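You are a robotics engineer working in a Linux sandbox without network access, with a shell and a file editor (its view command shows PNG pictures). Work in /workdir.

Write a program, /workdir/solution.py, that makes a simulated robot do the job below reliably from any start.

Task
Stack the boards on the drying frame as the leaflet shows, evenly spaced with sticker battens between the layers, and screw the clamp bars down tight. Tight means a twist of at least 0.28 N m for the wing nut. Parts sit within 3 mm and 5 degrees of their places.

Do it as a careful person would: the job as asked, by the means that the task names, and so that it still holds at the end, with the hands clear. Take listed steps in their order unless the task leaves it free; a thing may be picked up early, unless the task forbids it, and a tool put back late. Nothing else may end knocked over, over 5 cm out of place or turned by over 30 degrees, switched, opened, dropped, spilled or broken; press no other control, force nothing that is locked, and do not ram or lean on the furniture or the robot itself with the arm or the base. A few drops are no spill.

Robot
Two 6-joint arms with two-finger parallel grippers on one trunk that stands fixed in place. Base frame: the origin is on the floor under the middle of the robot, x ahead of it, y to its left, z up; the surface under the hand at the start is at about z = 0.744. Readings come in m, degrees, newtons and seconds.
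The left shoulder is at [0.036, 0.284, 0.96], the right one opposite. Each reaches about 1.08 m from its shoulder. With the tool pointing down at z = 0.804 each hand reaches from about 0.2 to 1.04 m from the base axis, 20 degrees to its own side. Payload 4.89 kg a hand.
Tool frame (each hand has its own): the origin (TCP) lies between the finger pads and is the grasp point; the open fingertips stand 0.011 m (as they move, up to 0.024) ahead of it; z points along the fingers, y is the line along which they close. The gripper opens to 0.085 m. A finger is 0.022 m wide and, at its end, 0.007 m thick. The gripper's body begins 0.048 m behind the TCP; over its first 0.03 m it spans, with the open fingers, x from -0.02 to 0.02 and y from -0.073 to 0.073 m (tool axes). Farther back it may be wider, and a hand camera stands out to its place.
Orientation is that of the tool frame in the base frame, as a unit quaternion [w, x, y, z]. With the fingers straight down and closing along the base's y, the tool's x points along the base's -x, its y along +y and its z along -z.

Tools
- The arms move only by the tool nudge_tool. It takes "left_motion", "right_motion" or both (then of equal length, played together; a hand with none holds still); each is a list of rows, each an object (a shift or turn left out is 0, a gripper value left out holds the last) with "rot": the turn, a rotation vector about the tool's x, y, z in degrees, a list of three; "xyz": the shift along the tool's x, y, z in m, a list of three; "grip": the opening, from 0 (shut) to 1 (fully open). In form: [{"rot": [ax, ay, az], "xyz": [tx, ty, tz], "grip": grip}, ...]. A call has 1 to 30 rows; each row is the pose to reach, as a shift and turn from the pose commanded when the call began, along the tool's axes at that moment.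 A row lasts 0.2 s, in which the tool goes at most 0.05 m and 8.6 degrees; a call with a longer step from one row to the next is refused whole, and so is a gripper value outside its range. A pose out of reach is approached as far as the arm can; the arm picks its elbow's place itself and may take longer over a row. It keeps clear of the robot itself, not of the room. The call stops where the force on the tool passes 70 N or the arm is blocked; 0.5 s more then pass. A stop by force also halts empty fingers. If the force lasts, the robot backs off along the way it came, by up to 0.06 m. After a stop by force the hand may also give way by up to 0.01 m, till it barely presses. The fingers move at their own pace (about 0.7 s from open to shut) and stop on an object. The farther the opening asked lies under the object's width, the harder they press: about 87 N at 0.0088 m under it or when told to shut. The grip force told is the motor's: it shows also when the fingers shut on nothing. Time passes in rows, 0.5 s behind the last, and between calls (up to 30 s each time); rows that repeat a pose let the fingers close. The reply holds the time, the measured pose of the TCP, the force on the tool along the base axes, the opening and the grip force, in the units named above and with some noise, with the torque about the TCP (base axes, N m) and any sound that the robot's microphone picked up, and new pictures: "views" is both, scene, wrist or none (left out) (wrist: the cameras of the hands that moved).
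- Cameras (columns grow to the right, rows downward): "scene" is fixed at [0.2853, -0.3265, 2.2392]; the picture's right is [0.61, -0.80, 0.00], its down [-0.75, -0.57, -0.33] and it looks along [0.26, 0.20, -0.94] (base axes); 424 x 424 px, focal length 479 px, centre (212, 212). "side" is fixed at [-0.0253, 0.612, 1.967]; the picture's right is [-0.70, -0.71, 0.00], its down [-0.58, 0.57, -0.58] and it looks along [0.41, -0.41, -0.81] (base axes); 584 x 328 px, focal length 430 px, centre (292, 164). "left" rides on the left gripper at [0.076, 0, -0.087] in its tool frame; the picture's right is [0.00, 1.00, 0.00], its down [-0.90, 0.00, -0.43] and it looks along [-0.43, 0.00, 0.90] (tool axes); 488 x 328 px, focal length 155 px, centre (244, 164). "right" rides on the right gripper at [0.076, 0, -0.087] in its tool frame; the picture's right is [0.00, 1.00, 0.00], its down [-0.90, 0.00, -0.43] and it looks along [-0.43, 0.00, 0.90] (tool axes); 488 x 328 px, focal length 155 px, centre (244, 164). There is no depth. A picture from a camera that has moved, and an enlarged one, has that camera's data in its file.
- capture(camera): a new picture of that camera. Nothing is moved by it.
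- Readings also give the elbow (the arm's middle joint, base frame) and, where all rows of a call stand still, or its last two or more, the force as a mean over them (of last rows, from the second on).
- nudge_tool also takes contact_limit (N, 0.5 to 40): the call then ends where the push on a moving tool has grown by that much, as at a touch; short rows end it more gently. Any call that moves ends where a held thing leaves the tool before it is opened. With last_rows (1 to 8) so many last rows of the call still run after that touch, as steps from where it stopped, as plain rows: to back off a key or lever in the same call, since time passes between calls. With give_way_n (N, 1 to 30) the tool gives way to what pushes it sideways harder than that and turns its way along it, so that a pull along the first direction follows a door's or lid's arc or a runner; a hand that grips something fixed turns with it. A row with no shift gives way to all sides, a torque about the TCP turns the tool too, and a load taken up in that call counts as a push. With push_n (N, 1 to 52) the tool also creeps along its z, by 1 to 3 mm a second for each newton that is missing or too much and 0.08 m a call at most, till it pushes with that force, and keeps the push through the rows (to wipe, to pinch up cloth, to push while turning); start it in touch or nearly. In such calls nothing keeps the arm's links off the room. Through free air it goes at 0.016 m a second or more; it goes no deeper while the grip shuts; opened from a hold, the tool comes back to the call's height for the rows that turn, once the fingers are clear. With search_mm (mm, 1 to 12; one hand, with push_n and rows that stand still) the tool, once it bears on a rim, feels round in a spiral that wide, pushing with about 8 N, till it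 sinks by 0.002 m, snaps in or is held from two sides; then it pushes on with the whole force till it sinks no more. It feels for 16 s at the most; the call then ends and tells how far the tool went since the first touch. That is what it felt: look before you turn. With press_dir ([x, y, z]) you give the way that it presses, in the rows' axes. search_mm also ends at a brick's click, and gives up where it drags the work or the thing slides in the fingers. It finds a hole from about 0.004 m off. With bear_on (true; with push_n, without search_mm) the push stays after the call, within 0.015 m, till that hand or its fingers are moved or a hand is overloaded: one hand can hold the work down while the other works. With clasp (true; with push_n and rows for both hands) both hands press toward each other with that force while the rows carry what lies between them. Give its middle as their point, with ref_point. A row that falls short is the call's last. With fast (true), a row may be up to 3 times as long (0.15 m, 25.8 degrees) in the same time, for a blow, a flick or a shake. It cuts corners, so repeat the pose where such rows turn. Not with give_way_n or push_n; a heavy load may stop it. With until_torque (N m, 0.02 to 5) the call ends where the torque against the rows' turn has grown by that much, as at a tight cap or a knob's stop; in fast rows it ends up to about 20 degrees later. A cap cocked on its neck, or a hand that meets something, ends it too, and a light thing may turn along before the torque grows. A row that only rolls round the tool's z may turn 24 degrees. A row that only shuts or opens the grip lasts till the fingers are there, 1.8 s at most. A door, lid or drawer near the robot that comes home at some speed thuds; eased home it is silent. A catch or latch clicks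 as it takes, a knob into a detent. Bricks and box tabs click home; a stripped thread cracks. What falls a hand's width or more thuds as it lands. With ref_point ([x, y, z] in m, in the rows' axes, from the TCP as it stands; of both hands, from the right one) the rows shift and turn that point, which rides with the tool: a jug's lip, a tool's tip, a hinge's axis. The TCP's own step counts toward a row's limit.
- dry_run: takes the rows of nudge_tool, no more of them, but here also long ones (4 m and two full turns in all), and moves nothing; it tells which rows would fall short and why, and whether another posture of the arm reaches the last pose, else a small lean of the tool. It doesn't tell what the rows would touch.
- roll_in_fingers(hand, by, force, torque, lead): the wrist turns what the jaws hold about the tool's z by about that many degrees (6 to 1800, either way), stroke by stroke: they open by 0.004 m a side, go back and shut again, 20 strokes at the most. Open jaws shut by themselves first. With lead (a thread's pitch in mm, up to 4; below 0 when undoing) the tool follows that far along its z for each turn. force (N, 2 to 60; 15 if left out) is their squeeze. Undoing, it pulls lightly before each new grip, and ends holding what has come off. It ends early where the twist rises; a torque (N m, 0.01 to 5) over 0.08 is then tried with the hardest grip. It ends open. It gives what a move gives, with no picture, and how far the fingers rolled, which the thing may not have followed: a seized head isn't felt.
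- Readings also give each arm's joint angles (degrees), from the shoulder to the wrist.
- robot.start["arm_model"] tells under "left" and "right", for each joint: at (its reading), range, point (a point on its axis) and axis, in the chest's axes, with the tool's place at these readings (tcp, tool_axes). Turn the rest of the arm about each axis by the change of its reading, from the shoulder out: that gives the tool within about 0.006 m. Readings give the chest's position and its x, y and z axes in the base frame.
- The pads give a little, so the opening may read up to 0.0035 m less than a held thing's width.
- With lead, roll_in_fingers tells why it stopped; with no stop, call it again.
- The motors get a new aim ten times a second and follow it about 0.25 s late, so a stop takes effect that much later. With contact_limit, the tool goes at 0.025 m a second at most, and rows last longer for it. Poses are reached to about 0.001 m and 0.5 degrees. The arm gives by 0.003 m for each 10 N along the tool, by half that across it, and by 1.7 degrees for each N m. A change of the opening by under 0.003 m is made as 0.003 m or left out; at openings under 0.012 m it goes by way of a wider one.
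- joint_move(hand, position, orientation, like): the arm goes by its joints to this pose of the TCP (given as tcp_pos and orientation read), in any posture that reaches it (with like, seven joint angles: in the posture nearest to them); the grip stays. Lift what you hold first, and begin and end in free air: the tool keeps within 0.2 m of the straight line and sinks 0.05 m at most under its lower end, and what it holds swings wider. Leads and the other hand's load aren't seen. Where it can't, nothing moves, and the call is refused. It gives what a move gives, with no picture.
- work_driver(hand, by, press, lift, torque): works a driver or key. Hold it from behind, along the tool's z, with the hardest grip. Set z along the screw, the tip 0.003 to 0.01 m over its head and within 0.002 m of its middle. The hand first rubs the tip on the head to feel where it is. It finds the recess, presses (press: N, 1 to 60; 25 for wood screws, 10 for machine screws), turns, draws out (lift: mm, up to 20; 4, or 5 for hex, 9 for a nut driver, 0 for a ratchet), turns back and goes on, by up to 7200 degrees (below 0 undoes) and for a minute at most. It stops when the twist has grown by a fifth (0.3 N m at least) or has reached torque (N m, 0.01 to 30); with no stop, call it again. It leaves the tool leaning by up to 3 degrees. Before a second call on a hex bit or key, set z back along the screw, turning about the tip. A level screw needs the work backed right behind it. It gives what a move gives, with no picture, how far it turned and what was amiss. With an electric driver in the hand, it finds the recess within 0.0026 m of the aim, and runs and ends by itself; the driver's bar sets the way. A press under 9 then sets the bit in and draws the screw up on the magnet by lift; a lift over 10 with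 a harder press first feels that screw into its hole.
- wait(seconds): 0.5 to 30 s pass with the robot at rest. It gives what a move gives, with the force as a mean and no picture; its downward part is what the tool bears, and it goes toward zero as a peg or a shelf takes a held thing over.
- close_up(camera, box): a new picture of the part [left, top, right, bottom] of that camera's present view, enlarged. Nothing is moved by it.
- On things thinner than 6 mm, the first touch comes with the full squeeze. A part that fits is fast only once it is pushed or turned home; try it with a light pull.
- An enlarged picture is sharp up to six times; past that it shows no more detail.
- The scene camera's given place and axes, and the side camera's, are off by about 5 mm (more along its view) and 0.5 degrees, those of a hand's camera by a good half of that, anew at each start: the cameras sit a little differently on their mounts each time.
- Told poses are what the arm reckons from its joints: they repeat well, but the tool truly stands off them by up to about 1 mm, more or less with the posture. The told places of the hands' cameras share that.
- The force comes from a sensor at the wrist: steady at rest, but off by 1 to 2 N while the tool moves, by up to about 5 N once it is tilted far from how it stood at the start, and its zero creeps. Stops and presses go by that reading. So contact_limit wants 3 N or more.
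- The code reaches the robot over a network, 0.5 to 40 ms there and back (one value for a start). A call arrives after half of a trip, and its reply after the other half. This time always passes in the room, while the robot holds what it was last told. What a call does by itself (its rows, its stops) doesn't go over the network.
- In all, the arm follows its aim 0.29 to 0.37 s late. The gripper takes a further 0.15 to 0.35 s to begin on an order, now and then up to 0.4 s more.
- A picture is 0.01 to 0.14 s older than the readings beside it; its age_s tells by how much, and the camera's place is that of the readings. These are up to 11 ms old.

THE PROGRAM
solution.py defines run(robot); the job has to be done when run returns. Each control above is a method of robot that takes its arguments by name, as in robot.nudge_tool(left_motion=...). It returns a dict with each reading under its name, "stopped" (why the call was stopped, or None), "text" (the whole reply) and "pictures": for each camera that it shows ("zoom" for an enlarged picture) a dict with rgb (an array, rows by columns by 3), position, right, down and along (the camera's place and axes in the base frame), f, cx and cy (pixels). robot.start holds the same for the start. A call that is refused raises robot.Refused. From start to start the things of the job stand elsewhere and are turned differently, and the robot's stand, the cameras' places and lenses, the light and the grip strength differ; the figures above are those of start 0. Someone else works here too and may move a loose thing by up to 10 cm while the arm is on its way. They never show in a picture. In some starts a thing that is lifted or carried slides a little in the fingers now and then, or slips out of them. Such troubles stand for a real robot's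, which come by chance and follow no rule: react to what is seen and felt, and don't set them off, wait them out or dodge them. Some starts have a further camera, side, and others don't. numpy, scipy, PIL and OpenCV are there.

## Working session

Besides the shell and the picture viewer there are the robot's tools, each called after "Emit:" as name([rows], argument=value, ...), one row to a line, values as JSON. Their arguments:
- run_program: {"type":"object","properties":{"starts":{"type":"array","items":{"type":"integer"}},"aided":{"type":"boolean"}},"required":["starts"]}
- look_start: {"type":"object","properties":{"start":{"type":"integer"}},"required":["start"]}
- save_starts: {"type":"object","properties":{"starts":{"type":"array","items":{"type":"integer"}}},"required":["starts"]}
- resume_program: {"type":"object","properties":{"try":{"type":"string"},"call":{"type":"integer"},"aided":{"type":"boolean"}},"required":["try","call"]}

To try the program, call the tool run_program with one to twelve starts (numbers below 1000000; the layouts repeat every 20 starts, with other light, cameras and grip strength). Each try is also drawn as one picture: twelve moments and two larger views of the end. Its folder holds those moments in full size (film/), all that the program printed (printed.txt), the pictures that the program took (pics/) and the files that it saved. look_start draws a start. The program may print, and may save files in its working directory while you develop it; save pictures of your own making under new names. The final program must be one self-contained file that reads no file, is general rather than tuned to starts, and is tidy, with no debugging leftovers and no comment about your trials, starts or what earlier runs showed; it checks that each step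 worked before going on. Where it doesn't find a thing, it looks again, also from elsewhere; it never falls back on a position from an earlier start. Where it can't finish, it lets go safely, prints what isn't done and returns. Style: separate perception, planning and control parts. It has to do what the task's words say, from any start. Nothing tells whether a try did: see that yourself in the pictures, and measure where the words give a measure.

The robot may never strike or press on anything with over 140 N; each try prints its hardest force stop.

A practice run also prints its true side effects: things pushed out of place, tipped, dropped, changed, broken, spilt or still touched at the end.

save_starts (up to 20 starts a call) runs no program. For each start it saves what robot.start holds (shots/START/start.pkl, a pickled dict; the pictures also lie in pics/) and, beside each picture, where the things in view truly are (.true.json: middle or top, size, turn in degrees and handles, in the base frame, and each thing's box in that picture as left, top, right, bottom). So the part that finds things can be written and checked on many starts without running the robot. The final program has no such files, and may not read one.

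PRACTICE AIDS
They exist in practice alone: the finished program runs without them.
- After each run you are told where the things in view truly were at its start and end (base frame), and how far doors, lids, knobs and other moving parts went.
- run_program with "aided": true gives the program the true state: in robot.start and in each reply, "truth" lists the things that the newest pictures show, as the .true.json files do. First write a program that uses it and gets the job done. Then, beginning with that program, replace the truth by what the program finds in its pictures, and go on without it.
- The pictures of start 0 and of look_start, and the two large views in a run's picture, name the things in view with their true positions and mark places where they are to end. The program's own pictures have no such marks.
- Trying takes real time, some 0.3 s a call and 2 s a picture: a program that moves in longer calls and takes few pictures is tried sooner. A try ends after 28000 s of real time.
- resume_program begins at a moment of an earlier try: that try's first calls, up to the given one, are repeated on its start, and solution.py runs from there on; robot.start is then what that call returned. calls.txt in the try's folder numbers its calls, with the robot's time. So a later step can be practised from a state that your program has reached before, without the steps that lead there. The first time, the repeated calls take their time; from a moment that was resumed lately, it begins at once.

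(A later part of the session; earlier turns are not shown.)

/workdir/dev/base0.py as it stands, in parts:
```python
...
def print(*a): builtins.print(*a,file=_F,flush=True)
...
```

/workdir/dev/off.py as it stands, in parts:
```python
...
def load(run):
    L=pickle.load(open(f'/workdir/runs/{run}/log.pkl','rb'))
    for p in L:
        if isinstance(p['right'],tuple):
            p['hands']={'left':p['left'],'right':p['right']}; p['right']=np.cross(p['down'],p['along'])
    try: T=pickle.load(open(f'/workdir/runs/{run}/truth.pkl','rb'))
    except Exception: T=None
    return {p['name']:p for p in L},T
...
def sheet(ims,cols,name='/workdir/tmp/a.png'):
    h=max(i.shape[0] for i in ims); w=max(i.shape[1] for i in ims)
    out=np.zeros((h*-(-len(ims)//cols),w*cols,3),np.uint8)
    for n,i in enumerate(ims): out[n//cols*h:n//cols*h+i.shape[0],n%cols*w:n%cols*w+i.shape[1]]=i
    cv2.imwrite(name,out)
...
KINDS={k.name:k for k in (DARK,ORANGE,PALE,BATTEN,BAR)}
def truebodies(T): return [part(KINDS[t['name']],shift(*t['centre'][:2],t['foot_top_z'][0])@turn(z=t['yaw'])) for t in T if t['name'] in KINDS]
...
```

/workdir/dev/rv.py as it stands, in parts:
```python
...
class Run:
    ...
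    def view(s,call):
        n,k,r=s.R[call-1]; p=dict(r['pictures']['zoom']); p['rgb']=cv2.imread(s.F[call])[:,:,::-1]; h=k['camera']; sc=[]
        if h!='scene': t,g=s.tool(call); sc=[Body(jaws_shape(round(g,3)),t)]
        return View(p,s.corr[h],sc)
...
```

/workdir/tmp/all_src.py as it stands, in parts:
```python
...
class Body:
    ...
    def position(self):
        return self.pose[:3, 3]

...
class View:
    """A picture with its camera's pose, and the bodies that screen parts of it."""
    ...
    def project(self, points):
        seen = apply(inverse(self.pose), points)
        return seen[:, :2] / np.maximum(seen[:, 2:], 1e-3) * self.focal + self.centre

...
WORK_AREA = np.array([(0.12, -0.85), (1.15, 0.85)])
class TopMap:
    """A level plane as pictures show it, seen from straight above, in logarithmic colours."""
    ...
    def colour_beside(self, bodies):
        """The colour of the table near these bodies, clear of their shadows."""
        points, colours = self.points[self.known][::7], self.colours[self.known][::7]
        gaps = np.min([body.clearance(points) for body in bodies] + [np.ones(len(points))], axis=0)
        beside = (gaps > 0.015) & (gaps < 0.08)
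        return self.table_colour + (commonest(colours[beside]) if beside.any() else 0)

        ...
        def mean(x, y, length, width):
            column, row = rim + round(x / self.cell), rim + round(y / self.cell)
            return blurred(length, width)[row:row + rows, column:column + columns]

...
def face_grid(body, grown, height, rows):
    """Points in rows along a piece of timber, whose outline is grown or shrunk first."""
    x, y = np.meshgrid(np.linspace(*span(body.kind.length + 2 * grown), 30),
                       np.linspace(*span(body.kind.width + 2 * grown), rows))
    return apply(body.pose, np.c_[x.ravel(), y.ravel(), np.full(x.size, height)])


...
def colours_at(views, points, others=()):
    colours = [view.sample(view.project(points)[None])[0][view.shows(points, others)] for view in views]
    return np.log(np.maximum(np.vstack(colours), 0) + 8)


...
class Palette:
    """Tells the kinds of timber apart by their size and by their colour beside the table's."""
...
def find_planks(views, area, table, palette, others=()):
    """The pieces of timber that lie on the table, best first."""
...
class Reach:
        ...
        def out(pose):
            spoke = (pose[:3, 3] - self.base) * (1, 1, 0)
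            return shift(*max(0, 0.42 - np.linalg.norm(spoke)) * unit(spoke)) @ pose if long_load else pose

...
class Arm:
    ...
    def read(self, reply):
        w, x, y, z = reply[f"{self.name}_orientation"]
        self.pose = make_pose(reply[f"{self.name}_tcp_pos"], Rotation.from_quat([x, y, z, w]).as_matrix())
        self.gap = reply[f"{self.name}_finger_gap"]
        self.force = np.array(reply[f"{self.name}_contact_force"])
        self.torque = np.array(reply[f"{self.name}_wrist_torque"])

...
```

```bash
cd /workdir && cat > dev/tw.py <<'EOF'
import sys,re,numpy as np,cv2
import matplotlib; matplotlib.use('Agg'); import matplotlib.pyplot as plt
EOF
python3 dev/tw.py 2>&1 | tail -1; cat > dev/tw.py <<'EOF'
import sys,re,numpy as np
for run in sys.argv[1:]:
    on=False
    for l in open(f'/workdir/runs/{run}/out.txt'):
        if 'TIGHTEN' in l: on=True; print('\n'+l.strip(),end=' '); last=None; tot=0
        if not on: continue
        if 'nut on rod' in l or ' frame ' in l or 'SETBACK' in l: print(re.sub(r'\s+',' ',l.split('s]',1)[1]),end='')
        m=re.search(r'(stroke \d+|twist) (-?[\d\.]+) \[(.*?)\] \[(.*?)\] ([\d\.]+)',l)
        if m:
            a=float(m[2]); T=float(m[4].split()[2]); g=float(m[5])
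            print(f'|{a:.0f}:{T*100:.0f}' if m[1][0]=='s' else f'{T*100:.0f}',end=' ' if g<0.0235 else f'(g{g*1e3:.0f}) ')
EOF
python3 dev/tw.py 026_start119
```

```text
ModuleNotFoundError: No module named 'matplotlib'

[828 1484s] TIGHTEN 15 right  frame 0.77 0.83 [0.9 0.6 0. ]mm [0. 0. 0.08]deg  nut on rod 0.94 [-1. 0.9 0.3]mm [0. 0. 0.8]deg |-12:2 |48:3 |90:4 |-33:6 |28:9 |88:20 |-62:3 20 24 27 33 30 31 30 32 31 35 |-51:2 20 25 28 36 32 31 31 36 33 33 |-41:5 24 27 37 34 34 35 35 36 35 36 |-31:10 31 35 38 38 39 37 39 41 39 66 |-18:28 33 38 44 1 13 21 33 41 42 53 |-10:46 57 -2(g31) 47(g24) 69(g24) 69(g24) 
[911 1619s] TIGHTEN 16 right  frame 0.81 0.86 [ 0.4 -0.2 0. ]mm [0. 0. 0.06]deg  nut on rod 0.99 [-1. 0.1 0.1]mm [0. 0. 0.41]deg |-75:23 |-71:7 19 19 21 21 22 31 26 28 26 29 |-58:3 20 25 27 33 33 32 32 31 31 36 |-48:9 26 36 33 35 35 36 36 36 35 36 |-38:5 25 29 39 36 35 37 37 37 35 38 |-28:10 25 41 36 37 37 39 40 39 41 42 |-20:5 24 40 39 40 39 41 42 43 -4 1 |-9:9 31 36 38 38 42 45 47 -4(g24) 0 6 |2:11 68 -2(g27) 3 18 35 45 53 -2(g28) 18 31 |11:23 23 26 46 47 55 59 57 74 0 26 |19:14 -3(g25) 16 33 45 53 60 62 59 66 54 
[1032 1747s] TIGHTEN 17 left  frame 0.75 0.81 [-0.8 0.1 0. ]mm [0. 0. 0.08]deg  nut on rod 0.98 [-0.9 0.1 0.1]mm [0. 0. 0.02]deg |-3:7 |58:7 |90:6 |-33:6 |28:6 |88:13 |-37:7 22 27 29 29 29 30 30 31 30 29 |-26:13 24 30 30 32 33 32 34 37 33 34 |-15:8 27 32 35 39 40 40 41 37 38 41 |-7:10 32 37 43 44 43 44 40 46 3 2 |5:21 1(g24) 30 40 47 46 48 53 48 53 53 |12:36 2 49 12 7 22 36 43 49 49 50 |21:40 9 13 1(g24) 25 11 2(g25) 98 0(g28) -1(g27) 98 |35:50(g26) 51(g25) 55(g24) 62(g24) 62(g24) 60(g24) 66(g24) 53(g24) 
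[1139 1912s] TIGHTEN 18 left  frame 0.76 0.9 [-0. 0.1 0. ]mm [0. 0. 0.05]deg  nut on rod 0.98 [ 0.1 -0.9 0.2]mm [ 0. 0. -0.37]deg |47:10 |90:10 |-34:15 |22:11 27 33 31 34 33 34 34 34 37 36 |32:10 27 32 35 36 35 37 36 37 39 38 |42:7 27 31 39 40 41 43 44 42 44 44 |50:65 2 1 2 6 13 26 36 48 1(g25) 1 |64:18 34 49 51 53 52 59 60 61 63 65 |72:34 2(g27) 15 28 48 51 53 67 56 
[1218 2016s] TIGHTEN 15 right  frame 0.75 0.82 [ 1.1 -0.1 0. ]mm [ 0. 0. -0.38]deg  nut on rod 0.99 [-1.2 0.7 0.2]mm [0. 0. 5.2]deg |-10:43 39 64 78 78 
[1235 2055s] TIGHTEN 16 right  frame 0.79 0.9 [-0.2 -0.2 0. ]mm [0. 0. 0.09]deg  nut on rod 0.98 [-0.5 0.9 0.1]mm [0. 0. 2.53]deg |25:37 -1(g30) 1 9 -2 3 18 45 -1(g24) 21 35 |37:13 39 48 48 50 51 59 60 59 66 -2 |45:44 14 17 -1(g28) 44 -2(g29) 53 63 63 67 60 
[1278 2111s] TIGHTEN 17 left  frame 0.72 0.85 [-0.9 -0.2 0. ]mm [0. 0. 0.09]deg  nut on rod 0.94 [-0.9 0.2 -0.3]mm [0. 0. 4.43]deg |36:43 19(g24) 59 77 76 
[1295 2148s] TIGHTEN 18 left  frame 0.75 0.9 [-0. 0.6 0. ]mm [0. 0. 0.06]deg  nut on rod 1.0 [ 0.4 -0.5 -0.1]mm [0. 0. 2.2]deg |78:44 1(g25) 1 11 26 38 48 46 50 54 62 |-95:12 30 47 51 50 49 57 1(g24) 22 30 43 |-86:13 42 46 52 54 56 63 66 55  frame 0.77 0.9 [ 0.1 -0.2 0. ]mm [ 0. 0. -0.27]deg 
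```

```bash
cd /workdir && cat dev/replay.py; python3 - <<'EOF'
import json,glob
T=json.load(open(sorted(glob.glob('/workdir/shots/2/pics/*scene*.true.json'))[0])); print({k:(v if k!='things' else v[1]) for k,v in T.items()})
EOF
python3 dev/tw.py 026_start114 | cut -c1-700; grep -a "sound\|click\|crack" runs/026_start11*/out.txt | head
```

```text
#!/usr/bin/env python3
"""replay.py RUN CALL : replays a run with its own solution.py up to a call and saves the job's state to tmp/state.pkl"""
import sys,pickle,glob,cv2,importlib.util,io,gc
class Stop(BaseException): pass
class Replay:
    replaying=True
    class Refused(Exception): pass
    def __init__(s,run,upto=10**9,live=None):
        s.start,s.R=pickle.load(open(run+'/rec.pkl','rb')); s.n=0; s.k=0; s.upto=upto; s.live=live
        if live: s.Refused=live.Refused; s.replaying=False
        s.F=sorted(glob.glob(run+'/pics/*_zoom.png'),key=lambda f:int(f.split('/')[-1].split('_')[0]))
        s.F=s.F[-sum(r[0]=='close_up' and not isinstance(r[2],str) for r in s.R):]
    def __getattr__(s,name):
        def f(**k):
            if s.n>=min(s.upto,len(s.R)):
                if s.live: return getattr(s.live,name)(**k)
                raise Stop()
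            n,_,r=s.R[s.n]; s.n+=1
            assert n==name,(s.n,n,name)
            if isinstance(r,str): raise s.Refused(r)
            if n=='close_up':
                r=dict(r); r['pictures']={'zoom':dict(r['pictures']['zoom'],rgb=cv2.imread(s.F[s.k])[:,:,::-1].copy())}; s.k+=1
            return r
        return f
def replay(run,call,source=None,out=None):
    spec=importlib.util.spec_from_file_location('old',source or run+'/solution.py'); m=importlib.util.module_from_spec(spec); sys.modules['old']=m; spec.loader.exec_module(m)
    m._OUT=out or io.StringIO(); jobs=[]
    init=m.Job.__init__
    def spy(self,robot): jobs.append(self); init(self,robot)
    m.Job.__init__=spy
    try: m._run(m._Rec(Replay(run,call)))
    except Stop: pass
    return m,jobs[0]
if __name__=='__main__':
    run=glob.glob('/workdir/runs/'+sys.argv[1])[0]; call=int(sys.argv[2])
    m,job=replay(run,call)
    b=job.bench
    S=dict(start=Replay(run).start,frame=b.frame.pose,table=b.table,loose=[(x.kind.name,x.pose) for x in b.loose],strays=[(x.kind.name,x.pose) for x in b.strays],
           filled=[(m.SLOTS.index(s),x.pose) for s,x in b.filled.items()],
           corr={c.name:c.correction for c in [job.scout.scene]+[a.camera for a in job.rig.arms]},aims={a.name:a.aim for a in job.rig.arms},
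           tints={k.name:v for k,v in job.scout.palette.tints.items()},table_top=b.outline)
    pickle.dump(S,open('/workdir/tmp/state.pkl','wb')); print(m._OUT.getvalue()[-600:])
{'time_s': 0.0, 'things': {'name': 'dark board', 'centre': [0.476, 0.349, 0.749], 'size': [0.3, 0.042, 0.018], 'yaw': -95.0, 'tilt': 0, 'foot_top_z': [0.74, 0.758], 'box': [47, 276, 149, 300]}}

[790 1381s] TIGHTEN 15 right  frame 0.82 0.85 [ 0.2 -0.2 0. ]mm [ 0. 0. -0.01]deg  nut on rod 0.98 [-0.8 -0.9 0.3]mm [ 0. 0. -0.28]deg |64:3 |90:5 |-33:4 |27:6 |89:4 |-35:2 |26:4 |87:5 |-36:7 |25:8 |86:1 |-85:-2(g24) 0 -1 1 7 16 18 -2(g31) 2 9 -1(g24) |-68:33 0(g24) 22 23 24 0 5 14 21 46 -1 |-53:41 0(g31) 21 27 28 0 0(g31) -1(g30) 9 58 -2(g29)  SETBACK the fingers are not beside the nut's wings [ 0.7354 -0.0762 0.9522] 
[854 1535s] TIGHTEN 15 right  frame 0.81 0.81 [-0. -0.2 0. ]mm [0. 0. 0.01]deg  nut on rod 0.99 [-0.2 0. 0.1]mm [0. 0. 1.01]deg |-38:38 -1(g30) 74 4 2 10 17 74 -1(g24) 7 21 |-27:45 0(g30) 74 8 -2(g31) 70 0(g30) 20 81 0(g31) 11 |-17:37 0(g29) 61 -1(g31) 50 0(g31) 50 51 47 54 19 |-10:67 12 17 -1(g31) 45 52 57 62 44 49 57 |-3:45 0(g30) 66 12 51 48 56 59 58 61 59 |3:36 10 44 59 60 63 54 57 56 58 61 |9:35 15 60 57 63 54 55 64 59 62 76 |14:45 48 70 80 
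[945 1636s] TIGHTEN 16 right  frame 0.87 0.89 [0.1 0.9 0. ]mm [ 0. 0. -0.02]deg  nut on rod 1.0 [-0.2 -0.1 -0. ]mm [ 0. 0. -0.71]deg |82:-1 -1 -2 -1 0 7 8 9 8 9 11 |-70:37 -1 -1 -2 6 8 9 14 18 12 11 |-31:34 -2(g29) -1 0 -1 -1 5 10 11 10 12 |-15:10 10 10 12 12 12 14 19 20 13 13 |20:12 24 23 13 11 11 11 11 13 12 13 |36:22 0(g28) -1(g31) -1 -1 2 10 12 12 13 13 |90:2 |-34:18 |27:18 |88:25 |-60:26 -2(g25) -1 -1 2 10 17 21 33 0(g31) -1 |-42:40 0(g31) 0 0 5 14 45 -1(g24) 0 8 13 |-29:40 -1(g24) -1 5 12 -1 -1 8 16 55 0(g24) |-12:40 -1 8 20 58 -1(g25) 14 62 -1 16 63 |2:1(g24) 49 47 49 49 2 -2(g24) 0(g29) -1(g26) 73 8 |12:48 17 -1(g29) 79 -1(g30) 14 -1(g31) 52 14 84 12 |20:68 -1(g30) -1(g31) 45 16 48 5
[1123 1868s] TIGHTEN 17 left  frame 0.78 0.77 [-0.5 -0.5 0. ]mm [ 0. 0. -0.43]deg  nut on rod 0.98 [-0. -1.2 0.1]mm [0. 0. 0.88]deg |-26:4 |35:4 |90:4 |-33:4 |28:6 |89:4 |-35:2 |26:4 |87:6 |-36:13 |25:19 |40:10 17 21 21 20 18 22 22 21 24 22 |55:15 23 25 24 23 24 23 28 26 25 24 |67:15 24 24 24 25 27 29 26 26 26 32 |80:19 29 30 29 30 30 30 31 31 31 30 |-84:43 8 18 70 11 17 61 77 73 
[1207 2040s] TIGHTEN 18 left  frame 0.85 0.83 [0. 0.3 0. ]mm [0. 0. 0.14]deg  nut on rod 0.97 [-0. -1.1 0.2]mm [ 0. 0. -0.34]deg |-58:8 |3:10 |64:7 |90:10 |-34:7 |27:12 |89:10 |-35:13 |26:4 |54:49 -1 1 0 0 2 -2(g30) -2 -2 -2 1 |68:36 0(g30) -1 -1 4 10 21 24 32 31 33 |80:14 32 36 31 38 35 36 33 35 51 -1(g24) |-85:48 57 1 1 11 59 0 1 11 19 63 |-70:33 0 4 0 1 12 60 0(g25) 10 18 67 |-57:15 52 56 4 16 69 5 16 70 -3(g25) 19 |-47:50 74 0(g29) 9 23 75 7 10 6 -1(g30) 10 |-39:63 -1(g31) 17 78 0(g27) 46 0(g30) 59 1(g30) 83 0(g24) |-31:79 1(g26) 91 26(g24) 67 68 
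[1326 2227s] TIGHTEN 15 right  frame 0.8 0.84 [ 0.8 -0.3 0. ]mm [0. 0. 0.03]deg  nut on rod 0.98 [-0.7 0.6 -0.3]mm [0. 0. 4.36]deg |13:49 71 71 
[1341 2262s] TIGHTEN 16 right  frame 0.9 0.91 [0. 0.1 0. ]mm [0. 0. 0.13]deg  nut on rod 0.97 [ 0.6 0.7 -0.5]mm [0. 0. 3.97]deg |40:37 0 9 18 27 67 4 14 66 -3(g25) 6 |52:40 -1 14 72 -3(g30) 72 -3(g29) -4(g30) 78 -2(g31) 76 |64:18(g24) 54 58 60 57 55 -2(g27) 21(g24) 54 57 58 |70:36 13 -2(g26) 50 55 54 55 -3 46 -3(g31) 53 |76:71 45 
[1397 2330s] TIGHTEN 17 left  frame 0.81 0.88 [-0.1 0. 0. ]mm [ 0. 0. -0.25]deg  nut on rod 0.99 [-1.1 0.3 0.3]mm [0. 0. 3.43]deg |-78:46 60 79 72 
[1413 2367s] TIGHTEN 18 left  frame 0.86 0.84 [-0.6 0.5 0. ]mm [ 0. 0. -0.05]deg  nut on rod 0.97 [-1. 0.4 -0.7]mm [0. 0. 3.43]deg |-28:52 73 72  frame 0.88 0.9 [ 0.9 -0.3 0. ]mm [0. 0. 0.08]deg 
```

```bash
cd /workdir && python3 - <<'EOF'
import pickle,numpy as np
_,R=pickle.load(open('/workdir/runs/026_start114/rec.pkl','rb'))
for i in list(range(858,880))+list(range(968,978)):
    n,k,r=R[i-1]
    if n!='nudge_tool': continue
    h='right'; rows=k[h+'_motion']
    print(i,round(r['clock'],1),len(rows),np.round(rows[-1].get('rot',[0,0,0])[2],1),round(rows[0].get('grip',-1)*85),r[h+'_joint angles'][-1],r[h+'_tcp_pos'],r[h+'_contact_force'],r[h+'_wrist_torque'],r[h+'_finger_gap'],r[h+'_gripper_force'])
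print(R[862][2]['text'][-900:])
EOF
```

```text
859 1542.2 9 -24.0 54 -80.3 [0.7351, -0.0753, 0.9498] [0.2, 1.0, -0.1] [-0.13, 0.01, -0.02] 0.0543 0.1
860 1544.5 8 -0.0 -85 -80.2 [0.7348, -0.0748, 0.9241] [0.5, 0.8, 0.2] [-0.09, 0.07, 0.0] 0.0543 0.1
861 1545.9 1 0 21 -80.2 [0.7348, -0.0748, 0.924] [0.6, 0.8, 0.2] [-0.1, 0.08, 0.0] 0.0212 0.0
862 1550.8 29 60.9 -85 -38.6 [0.7339, -0.0748, 0.9238] [0.4, 0.8, 0.6] [0.02, 0.12, 0.38] 0.0224 14.4
863 1552.2 1 0.8 -85 -36.8 [0.734, -0.0747, 0.9239] [0.4, -0.7, 0.4] [0.12, 0.03, -0.01] 0.0304 0.0
864 1553.2 1 1.2 -85 -36.9 [0.734, -0.0746, 0.924] [0.9, 0.1, 0.2] [0.02, 0.11, 0.74] 0.0212 27.3
865 1554.0 1 0.1 -85 -35.4 [0.734, -0.0746, 0.9239] [1.1, -0.5, 0.9] [0.09, 0.13, 0.04] 0.022 1.6
866 1555.8 1 1.2 -85 -34.4 [0.734, -0.0746, 0.924] [0.1, -0.3, 0.6] [0.04, -0.01, 0.02] 0.0212 0.0
867 1556.7 1 1.2 -85 -33.3 [0.734, -0.0745, 0.924] [0.9, 0.0, 1.0] [0.02, 0.1, 0.1] 0.0216 1.4
868 1557.5 1 1.2 -85 -32.1 [0.734, -0.0745, 0.924] [0.1, 0.0, 0.4] [0.02, -0.02, 0.17] 0.0224 2.8
869 1559.0 1 1.2 -85 -32.1 [0.734, -0.0744, 0.9241] [0.5, -0.1, -0.1] [0.03, 0.03, 0.74] 0.0208 27.1
870 1559.7 1 0.1 -85 -30.4 [0.734, -0.0744, 0.924] [0.6, 0.0, 0.3] [0.01, 0.07, -0.01] 0.0241 1.5
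871 1561.5 1 1.2 -85 -29.2 [0.7341, -0.0743, 0.9241] [0.4, -0.3, -0.1] [0.06, 0.06, 0.07] 0.022 2.6
872 1562.3 1 1.2 -85 -28.3 [0.7341, -0.0743, 0.9241] [0.9, -0.8, -0.4] [0.13, 0.11, 0.21] 0.0224 3.0
873 1563.4 29 60.9 -85 -27.2 [0.7342, -0.0743, 0.9242] [1.0, 0.1, -0.1] [-0.02, 0.14, 0.45] 0.022 16.7
874 1564.5 1 0.6 -85 -26.1 [0.7343, -0.0742, 0.9243] [0.9, -0.5, -0.2] [0.08, 0.12, 0.0] 0.0304 0.0
875 1565.4 1 1.2 -85 -26.2 [0.7343, -0.0741, 0.9244] [-0.1, 0.1, 0.0] [-0.04, -0.05, 0.74] 0.0208 26.8
876 1566.1 1 0.1 -85 -24.9 [0.7343, -0.0741, 0.9244] [0.8, -0.5, 0.4] [0.08, 0.09, 0.08] 0.022 2.2
877 1567.7 1 1.2 -85 -24.3 [0.7343, -0.074, 0.9245] [0.2, 0.1, -0.1] [0.02, 0.0, -0.02] 0.0308 0.3
878 1569.2 1 1.2 -85 -24.0 [0.7344, -0.0738, 0.9246] [0.7, 0.2, -0.4] [0.01, 0.05, 0.7] 0.0204 26.5
879 1569.8 1 0.1 -85 -22.5 [0.7344, -0.0739, 0.9246] [0.6, -0.5, -0.2] [0.09, 0.06, 0.0] 0.03 1.2
968 1670.0 1 1.2 -85 -67.2 [0.5241, -0.0908, 0.9278] [0.2, 0.6, -0.2] [-0.07, 0.03, -0.01] 0.0208 0.1
969 1670.8 1 1.2 -85 -66.0 [0.5239, -0.0907, 0.9277] [0.6, 0.1, -0.2] [-0.01, 0.08, -0.02] 0.0208 0.4
970 1671.6 1 1.2 -85 -64.7 [0.5239, -0.0907, 0.9277] [0.2, 0.2, 0.2] [-0.02, 0.03, 0.06] 0.0216 1.2
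971 1672.5 1 1.2 -85 -63.7 [0.5239, -0.0907, 0.9277] [0.5, 0.1, 0.0] [-0.01, 0.05, 0.08] 0.0216 1.6
972 1673.3 1 1.2 -85 -62.5 [0.5239, -0.0906, 0.9277] [0.8, -0.5, -0.1] [0.05, 0.1, 0.09] 0.0216 1.7
973 1674.1 1 1.2 -85 -61.1 [0.5239, -0.0906, 0.9277] [0.3, 0.8, 0.0] [-0.08, 0.01, 0.14] 0.022 2.4
974 1675.0 1 1.2 -85 -60.3 [0.5239, -0.0906, 0.9277] [0.6, 0.3, -0.2] [-0.04, 0.08, 0.18] 0.022 2.4
975 1675.8 1 1.2 -85 -58.9 [0.5239, -0.0906, 0.9277] [0.4, 0.0, -0.7] [-0.01, 0.02, 0.12] 0.022 3.4
976 1676.6 1 1.2 -85 -57.5 [0.5239, -0.0906, 0.9277] [0.9, 0.3, -0.1] [-0.04, 0.12, 0.11] 0.022 2.6
977 1680.1 29 60.9 -85 -31.0 [0.5239, -0.0904, 0.9277] [0.8, 0.3, 0.5] [-0.05, 0.07, 0.34] 0.0212 13.1

left_tcp_pos: [0.3006, 0.8009, 1.1491]
left_orientation: [-0.001, 0.002, 1.0, 0.001]
left_contact_force: [-0.3, -1.1, 1.1]
left_wrist_torque: [0.16, -0.06, 0.0]
left_finger_gap: 0.0549
left_gripper_force: 0.0
left_joint angles: [-75.0, -8.4, 0.0, 96.9, 88.6, 90.1, -75.2]
left_elbow: [0.0511, 0.358, 1.3801]
right_tcp_pos: [0.734, -0.0747, 0.9239]
right_orientation: [-0.002, -0.452, 0.892, 0.0]
right_contact_force: [0.4, -0.7, 0.4]
right_wrist_torque: [0.12, 0.03, -0.01]
right_finger_gap: 0.0304
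right_gripper_force: 0.0
right_joint angles: [17.0, 40.0, 0.0, 67.7, 107.4, 90.1, -36.8]
right_elbow: [0.3189, -0.3341, 1.286]
right joints allow a turn about the tool's z of: [210.0, -130.0]
chest position: [-0.0002, -0.0002, 0.96]
chest axes: [[1.0, 0.0, 0.0], [0.0, 1.0, 0.0], [0.0, 0.0, 1.0]]
stopped in row 1 (right hand): the held thing left the tool; the commanded pose is now the measured one
```

```bash
cd /workdir && dev/L 026_start109 36 130 330 | grep "loose\|inspect\|grasp" | cut -c1-420; cat > tmp/t.py <<'EOF'
exec(open('/workdir/dev/rv.py').read())
r=Run('026_start109'); P=Palette()
for tag,vs,area in (('scene',[r.view(i) for i in (37,38,39,40)],WORK_AREA),('h',[r.view(42)],WORK_AREA)):
    print(tag)
    for f in find_planks(vs,area,r.table,P,[r.frame]): print(f.body.kind.name,f.body.position[:2],round(f.merit,2),f.whole,f.colour@P.TINT)
sheet([cv2.imread(r.F[i]) for i in (37,38,39,40)]+[cv2.resize(cv2.imread(r.F[i]),(424,285)) for i in (42,67)],3)
EOF
python3 tmp/t.py
```

```text
[40 80s] loose [('win', [0.38, 0.14]), ('win', [0.26, -0.14]), ('win', [0.38, 0.03]), ('win', [0.27, 0.09]), ('dar', [0.4, 0.33]), ('dar', [0.54, 0.38]), ('dar', [0.74, 0.25]), ('sti', [0.49, -0.3]), ('pal', [0.36, -0.34]), ('sti', [0.57, -0.39]), ('sti', [0.42, -0.38]), ('sti', [0.52, -0.34]), ('dar', [0.62, 0.34]), ('pal', [0.
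[42 94s] inspect dark board [0.4027 0.3325 0.7473] -> [0.4012 0.3314 0.7473] 87.5 0.4 True
[44 94s] grasp 1.03 left [0.05 0. 0.0282] [ 0. -0. -1.] 0.049 room 0.0018 roll 109
[68 133s] inspect dark board [0.742 0.2529 0.7473] -> [0.7405 0.2532 0.7473] 86.4 0.41 True
[69 133s] grasp 0.01 left [0.05 0. 0.0282] [ 0. -0. -1.] 0.056 room 0.025 roll 95
[76 146s] inspect dark board [0.7405 0.2532 0.7473] -> [0.7404 0.253 0.7473] 86.4 0.41 True
[77 146s] grasp 0.61 left [-0.05 0. 0.0282] [-0. 0. -1.] 0.056 room 0.025 roll -93
[85 165s] inspect dark board [0.6182 0.3433 0.7473] -> [0.5404 0.3775 0.7473] 82.1 0.38 False
[87 168s] inspect dark board [0.5404 0.3775 0.7473] -> [0.5403 0.3781 0.7473] 82.1 0.39 True
[89 168s] grasp 0.02 left [-0.05 0. 0.0282] [-0. 0. -1.] 0.056 room 0.0032 roll -77
[113 208s] inspect dark board [0.6185 0.3439 0.7473] -> [0.6187 0.3435 0.7473] 88.4 0.2 True
[115 208s] grasp 0.02 left [-0.05 0. 0.0282] [-0. 0. -1.] 0.056 room 0.025 roll -88
scene
dark board [0.409 0.332] 0.4 True [0.268 0.21  0.168]
dark board [0.547 0.378] 0.35 True [0.246 0.191 0.215]
dark board [0.747 0.253] 0.32 True [0.248 0.188 0.206]
sticker batten [ 0.491 -0.295] 0.24 True [0.078 0.03  0.261]
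sticker batten [ 0.576 -0.388] 0.21 True [0.059 0.029 0.26 ]
pale board [ 0.365 -0.343] 0.21 False [-0.003  0.032  0.214]
sticker batten [ 0.422 -0.373] 0.21 True [0.019 0.011 0.311]
sticker batten [ 0.529 -0.335] 0.21 True [0.055 0.023 0.277]
dark board [0.625 0.344] 0.2 True [ 0.218  0.245 -0.252]
clamp bar [ 0.648 -0.339] 0.18 False [ 0.177  0.26  -0.119]
pale board [0.472 0.344] 0.18 True [0.005 0.031 0.224]
clamp bar [ 0.707 -0.347] 0.16 False [ 0.185  0.261 -0.169]
pale board [0.694 0.329] 0.15 False [0.015 0.037 0.216]
dark board [0.325 0.354] 0.13 True [ 0.196  0.237 -0.34 ]
h
orange board [0.401 0.331] 0.41 True [0.25  0.21  0.273]
orange board [0.54  0.378] 0.2 False [0.206 0.176 0.32 ]
pale board [0.465 0.343] 0.17 True [-0.016  0.028  0.322]
dark board [0.618 0.343] 0.17 True [ 0.196  0.243 -0.149]
clamp bar [0.201 0.378] 0.07 False [ 0.041  0.132 -0.116]Traceback (most recent call last):
  File "/workdir/tmp/t.py", line 6, in <module>
    sheet([cv2.imread(r.F[i]) for i in (37,38,39,40)]+[cv2.resize(cv2.imread(r.F[i]),(424,285)) for i in (42,67)],3)
                                                                             ~~~^^^
KeyError: 67
```

View /workdir/tmp/a.png

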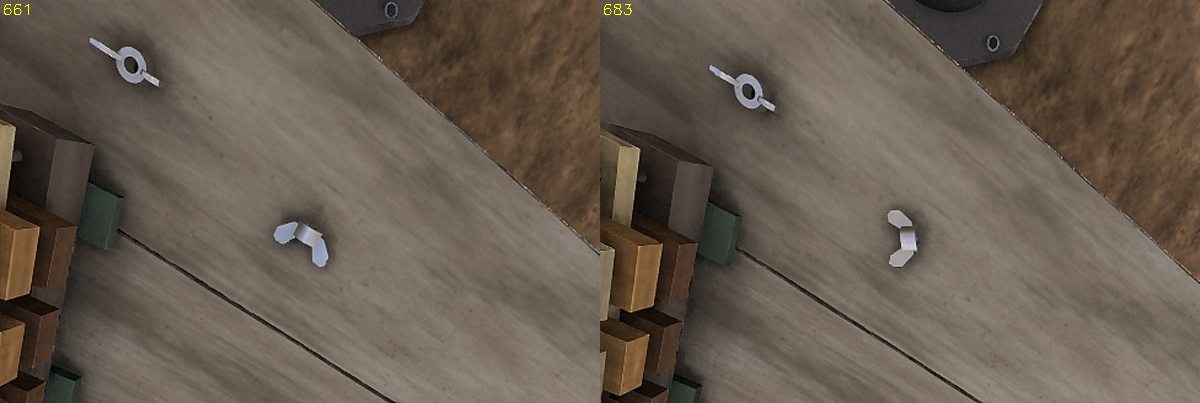

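Emit:
save_starts(starts=[100,101,102,103,104,105,106,107,108,109,110,111,112,113,114,115,116,117,118,119])

```text
shots/100: start.pkl, pics/000_scene.true.json, pics/000_right.true.json, pics/000_left.true.json, pics/000_side.true.json
shots/101: start.pkl, pics/000_scene.true.json, pics/000_right.true.json, pics/000_left.true.json, pics/000_side.true.json
shots/102: start.pkl, pics/000_scene.true.json, pics/000_right.true.json, pics/000_left.true.json, pics/000_side.true.json
shots/103: start.pkl, pics/000_scene.true.json, pics/000_right.true.json, pics/000_left.true.json, pics/000_side.true.json
shots/104: start.pkl, pics/000_scene.true.json, pics/000_right.true.json, pics/000_left.true.json, pics/000_side.true.json
shots/105: start.pkl, pics/000_scene.true.json, pics/000_right.true.json, pics/000_left.true.json, pics/000_side.true.json
shots/106: start.pkl, pics/000_scene.true.json, pics/000_right.true.json, pics/000_left.true.json, pics/000_side.true.json
shots/107: start.pkl, pics/000_scene.true.json, pics/000_right.true.json, pics/000_left.true.json, pics/000_side.true.json
shots/108: start.pkl, pics/000_scene.true.json, pics/000_right.true.json, pics/000_left.true.json, pics/000_side.true.json
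shots/109: start.pkl, pics/000_scene.true.json, pics/000_right.true.json, pics/000_left.true.json, pics/000_side.true.json
shots/110: start.pkl, pics/000_scene.true.json, pics/000_right.true.json, pics/000_left.true.json, pics/000_side.true.json
shots/111: start.pkl, pics/000_scene.true.json, pics/000_right.true.json, pics/000_left.true.json, pics/000_side.true.json
shots/112: start.pkl, pics/000_scene.true.json, pics/000_right.true.json, pics/000_left.true.json, pics/000_side.true.json
shots/113: start.pkl, pics/000_scene.true.json, pics/000_right.true.json, pics/000_left.true.json, pics/000_side.true.json
shots/114: start.pkl, pics/000_scene.true.json, pics/000_right.true.json, pics/000_left.true.json, pics/000_side.true.json
shots/115: start.pkl, pics/000_scene.true.json, pics/000_right.true.json, pics/000_left.true.json, pics/000_side.true.json
shots/116: start.pkl, pics/000_scene.true.json, pics/000_right.true.json, pics/000_left.true.json, pics/000_side.true.json
shots/117: start.pkl, pics/000_scene.true.json, pics/000_right.true.json, pics/000_left.true.json, pics/000_side.true.json
shots/118: start.pkl, pics/000_scene.true.json, pics/000_right.true.json, pics/000_left.true.json, pics/000_side.true.json
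shots/119: start.pkl, pics/000_scene.true.json, pics/000_right.true.json, pics/000_left.true.json, pics/000_side.true.json
```

```bash
cd /workdir && cat > dev/t14.py <<'EOF'
exec(open('/workdir/dev/rv.py').read())
import json,os
from multiprocessing import Pool
def shot(n):
    S=pickle.load(open(f'/workdir/shots/{n}/start.pkl','rb'))
    T=json.load(open(sorted(glob.glob(f'/workdir/shots/{n}/pics/*scene*.true.json'))[0]))['things']
    return S,T
def one(n):
    S,T=shot(n); v=View(S['pictures']['scene']); B=truebodies(T); tab=B[0].position[2]
    d=np.median([ (np.array(t['box']).reshape(2,2).mean(0)-0.5)-(lambda p:(p.min(0)+p.max(0))/2)(v.project(b.corners)) for t,b in zip([t for t in T if t['name'] in KINDS],B)],0); v.centre=v.centre+d
    top=TopMap([v],WORK_AREA,tab+0.017,0.004); tc=top.colour_beside(B); D={}
    for b in B: D.setdefault(b.kind.name[:3],[]).append((np.median(colours_at([v],face_grid(b,-0.009,b.kind.height,3)),0)-tc)@Palette.TINT)
    return n,tc@Palette.TINT,{k:np.median(x,0) for k,x in D.items()}
if __name__=='__main__':
    N=sorted(int(d) for d in os.listdir('/workdir/shots'))
    with Pool(4) as P: R=P.map(one,N)
    np.set_printoptions(precision=2)
    print('table',np.percentile([r[1] for r in R],[0,10,50,90,100],axis=0).T)
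    for k in ('dar','ora','pal','sti','cla'): print(k,np.percentile([r[2][k] for r in R if k in r[2]],[3,10,50,90,100],axis=0).T.tolist().__repr__() and np.percentile([r[2][k] for r in R if k in r[2]],[3,10,50,90,100],axis=0).T.round(2).tolist())
    R.sort(key=lambda r:r[2].get('pal',np.ones(3))@(1,0,0.4))
    for r in R[:8]: print(r)
    sheet([shot(r[0])[0]['pictures']['scene']['rgb'][60:380,40:360,::-1] for r in R[:8]],4)
EOF
python3 dev/t14.py
```

```text
multiprocessing.pool.RemoteTraceback: 
"""
Traceback (most recent call last):
  File "/workdir/dev/t14.py", line 10, in one
    d=np.median([ (np.array(t['box']).reshape(2,2).mean(0)-0.5)-(lambda p:(p.min(0)+p.max(0))/2)(v.project(b.corners)) for t,b in zip([t for t in T if t['name'] in KINDS],B)],0); v.centre=v.centre+d
                            ~^^^^^^^
KeyError: 'box'
"""

The above exception was the direct cause of the following exception:

Traceback (most recent call last):
  File "/workdir/dev/t14.py", line 16, in <module>
    with Pool(4) as P: R=P.map(one,N)
                         ~~~~~^^^^^^^
KeyError: 'box'
```

View /workdir/tmp/a.png

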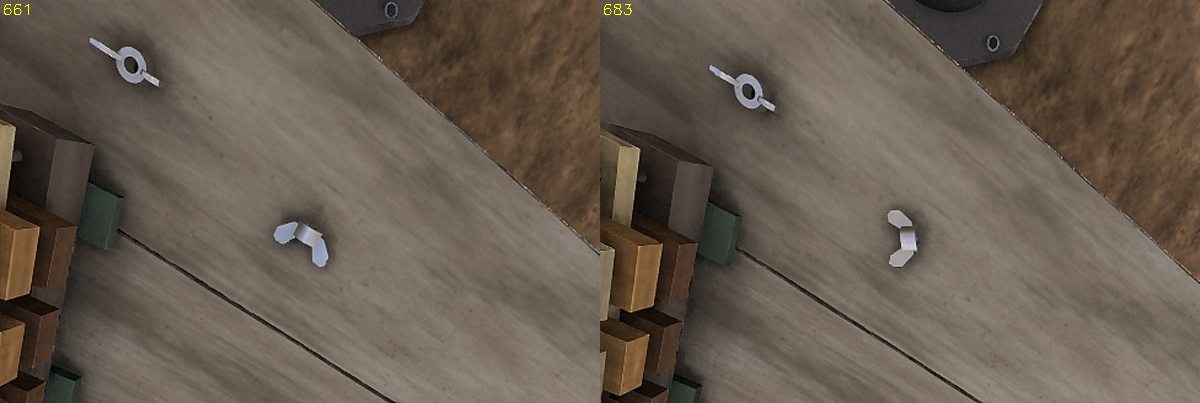

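```bash
cd /workdir && rm tmp/a.png; sed -i "s/    return S,T/    return S,[t for t in T if 'box' in t]/" dev/t14.py && python3 dev/t14.py 2>&1 | tail -16 | sed 's/array//g'
```

```text
table [[-0.01  0.05  0.16  0.24  0.32]
 [-0.03 -0.    0.06  0.14  0.18]
 [ 4.62  4.8   4.92  5.16  5.3 ]]
dar [[0.2, 0.26, 0.35, 0.47, 0.6], [0.17, 0.19, 0.22, 0.29, 0.34], [-0.24, -0.2, -0.06, 0.06, 0.17]]
ora [[0.23, 0.31, 0.43, 0.55, 0.65], [0.1, 0.13, 0.19, 0.25, 0.28], [0.21, 0.26, 0.42, 0.54, 0.64]]
pal [[-0.03, 0.04, 0.11, 0.16, 0.21], [-0.06, -0.03, 0.0, 0.04, 0.06], [0.26, 0.28, 0.42, 0.56, 0.63]]
sti [[-0.19, -0.15, 0.08, 0.14, 0.23], [-0.19, -0.11, -0.01, 0.03, 0.04], [-0.12, 0.08, 0.31, 0.51, 0.58]]
cla [[-0.15, 0.02, 0.32, 0.43, 0.53], [-0.05, 0.05, 0.21, 0.27, 0.32], [-0.57, -0.35, -0.12, 0.03, 0.23]]
(119, ([0.21, 0.04, 5.14]), {'dar': ([0.32, 0.21, 0.05]), 'sti': ([-0.46, -0.27,  0.17]), 'ora': ([0.22, 0.1 , 0.42]), 'pal': ([-0.13, -0.03, -0.1 ]), 'cla': ([ 0.45,  0.29, -0.  ])})
(11, ([0.09, 0.1 , 5.19]), {'dar': ([ 0.38,  0.18, -0.1 ]), 'sti': ([ 0.08, -0.03,  0.31]), 'ora': ([0.35, 0.13, 0.33]), 'pal': ([-0.15, -0.09,  0.28]), 'cla': ([ 0.14,  0.09, -0.49])})
(116, ([0.13, 0.05, 4.85]), {'dar': ([ 0.38,  0.31, -0.06]), 'sti': ([-0.15, -0.04, -0.13]), 'ora': ([0.46, 0.28, 0.44]), 'pal': ([-0.04, -0.01,  0.27]), 'cla': ([-0.1 , -0.05,  0.02])})
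(109, ([ 0.2 , -0.02,  5.13]), {'dar': ([ 0.2 ,  0.24, -0.24]), 'sti': ([0.05, 0.03, 0.27]), 'ora': ([0.25, 0.2 , 0.24]), 'pal': ([-0.  ,  0.03,  0.26]), 'cla': ([ 0.18,  0.26, -0.17])})
(117, ([0.3 , 0.14, 5.18]), {'dar': ([ 0.32,  0.2 , -0.22]), 'sti': ([ 0.05, -0.02,  0.25]), 'ora': ([0.34, 0.13, 0.19]), 'pal': ([ 0.  , -0.03,  0.27]), 'cla': ([-0.36, -0.18, -0.24])})
(100, ([ 0.2 , -0.01,  5.15]), {'dar': ([0.27, 0.28, 0.01]), 'sti': ([0.05, 0.02, 0.25]), 'ora': ([0.23, 0.18, 0.41]), 'pal': ([0.  , 0.01, 0.42]), 'cla': ([ 0.38,  0.26, -0.17])})
(23, ([0.16, 0.07, 4.86]), {'dar': ([ 0.14,  0.02, -0.18]), 'sti': ([-0.17, -0.17,  0.29]), 'ora': ([0.42, 0.13, 0.32]), 'pal': ([ 0.05, -0.03,  0.31]), 'cla': ([ 0.29,  0.25, -0.16])})
(108, ([ 0.16, -0.03,  5.07]), {'dar': ([0.3 , 0.23, 0.06]), 'sti': ([0.07, 0.01, 0.46]), 'ora': ([0.26, 0.1 , 0.5 ]), 'pal': ([-0.02,  0.03,  0.5 ]), 'cla': ([ 0.34,  0.17, -0.1 ])})
```

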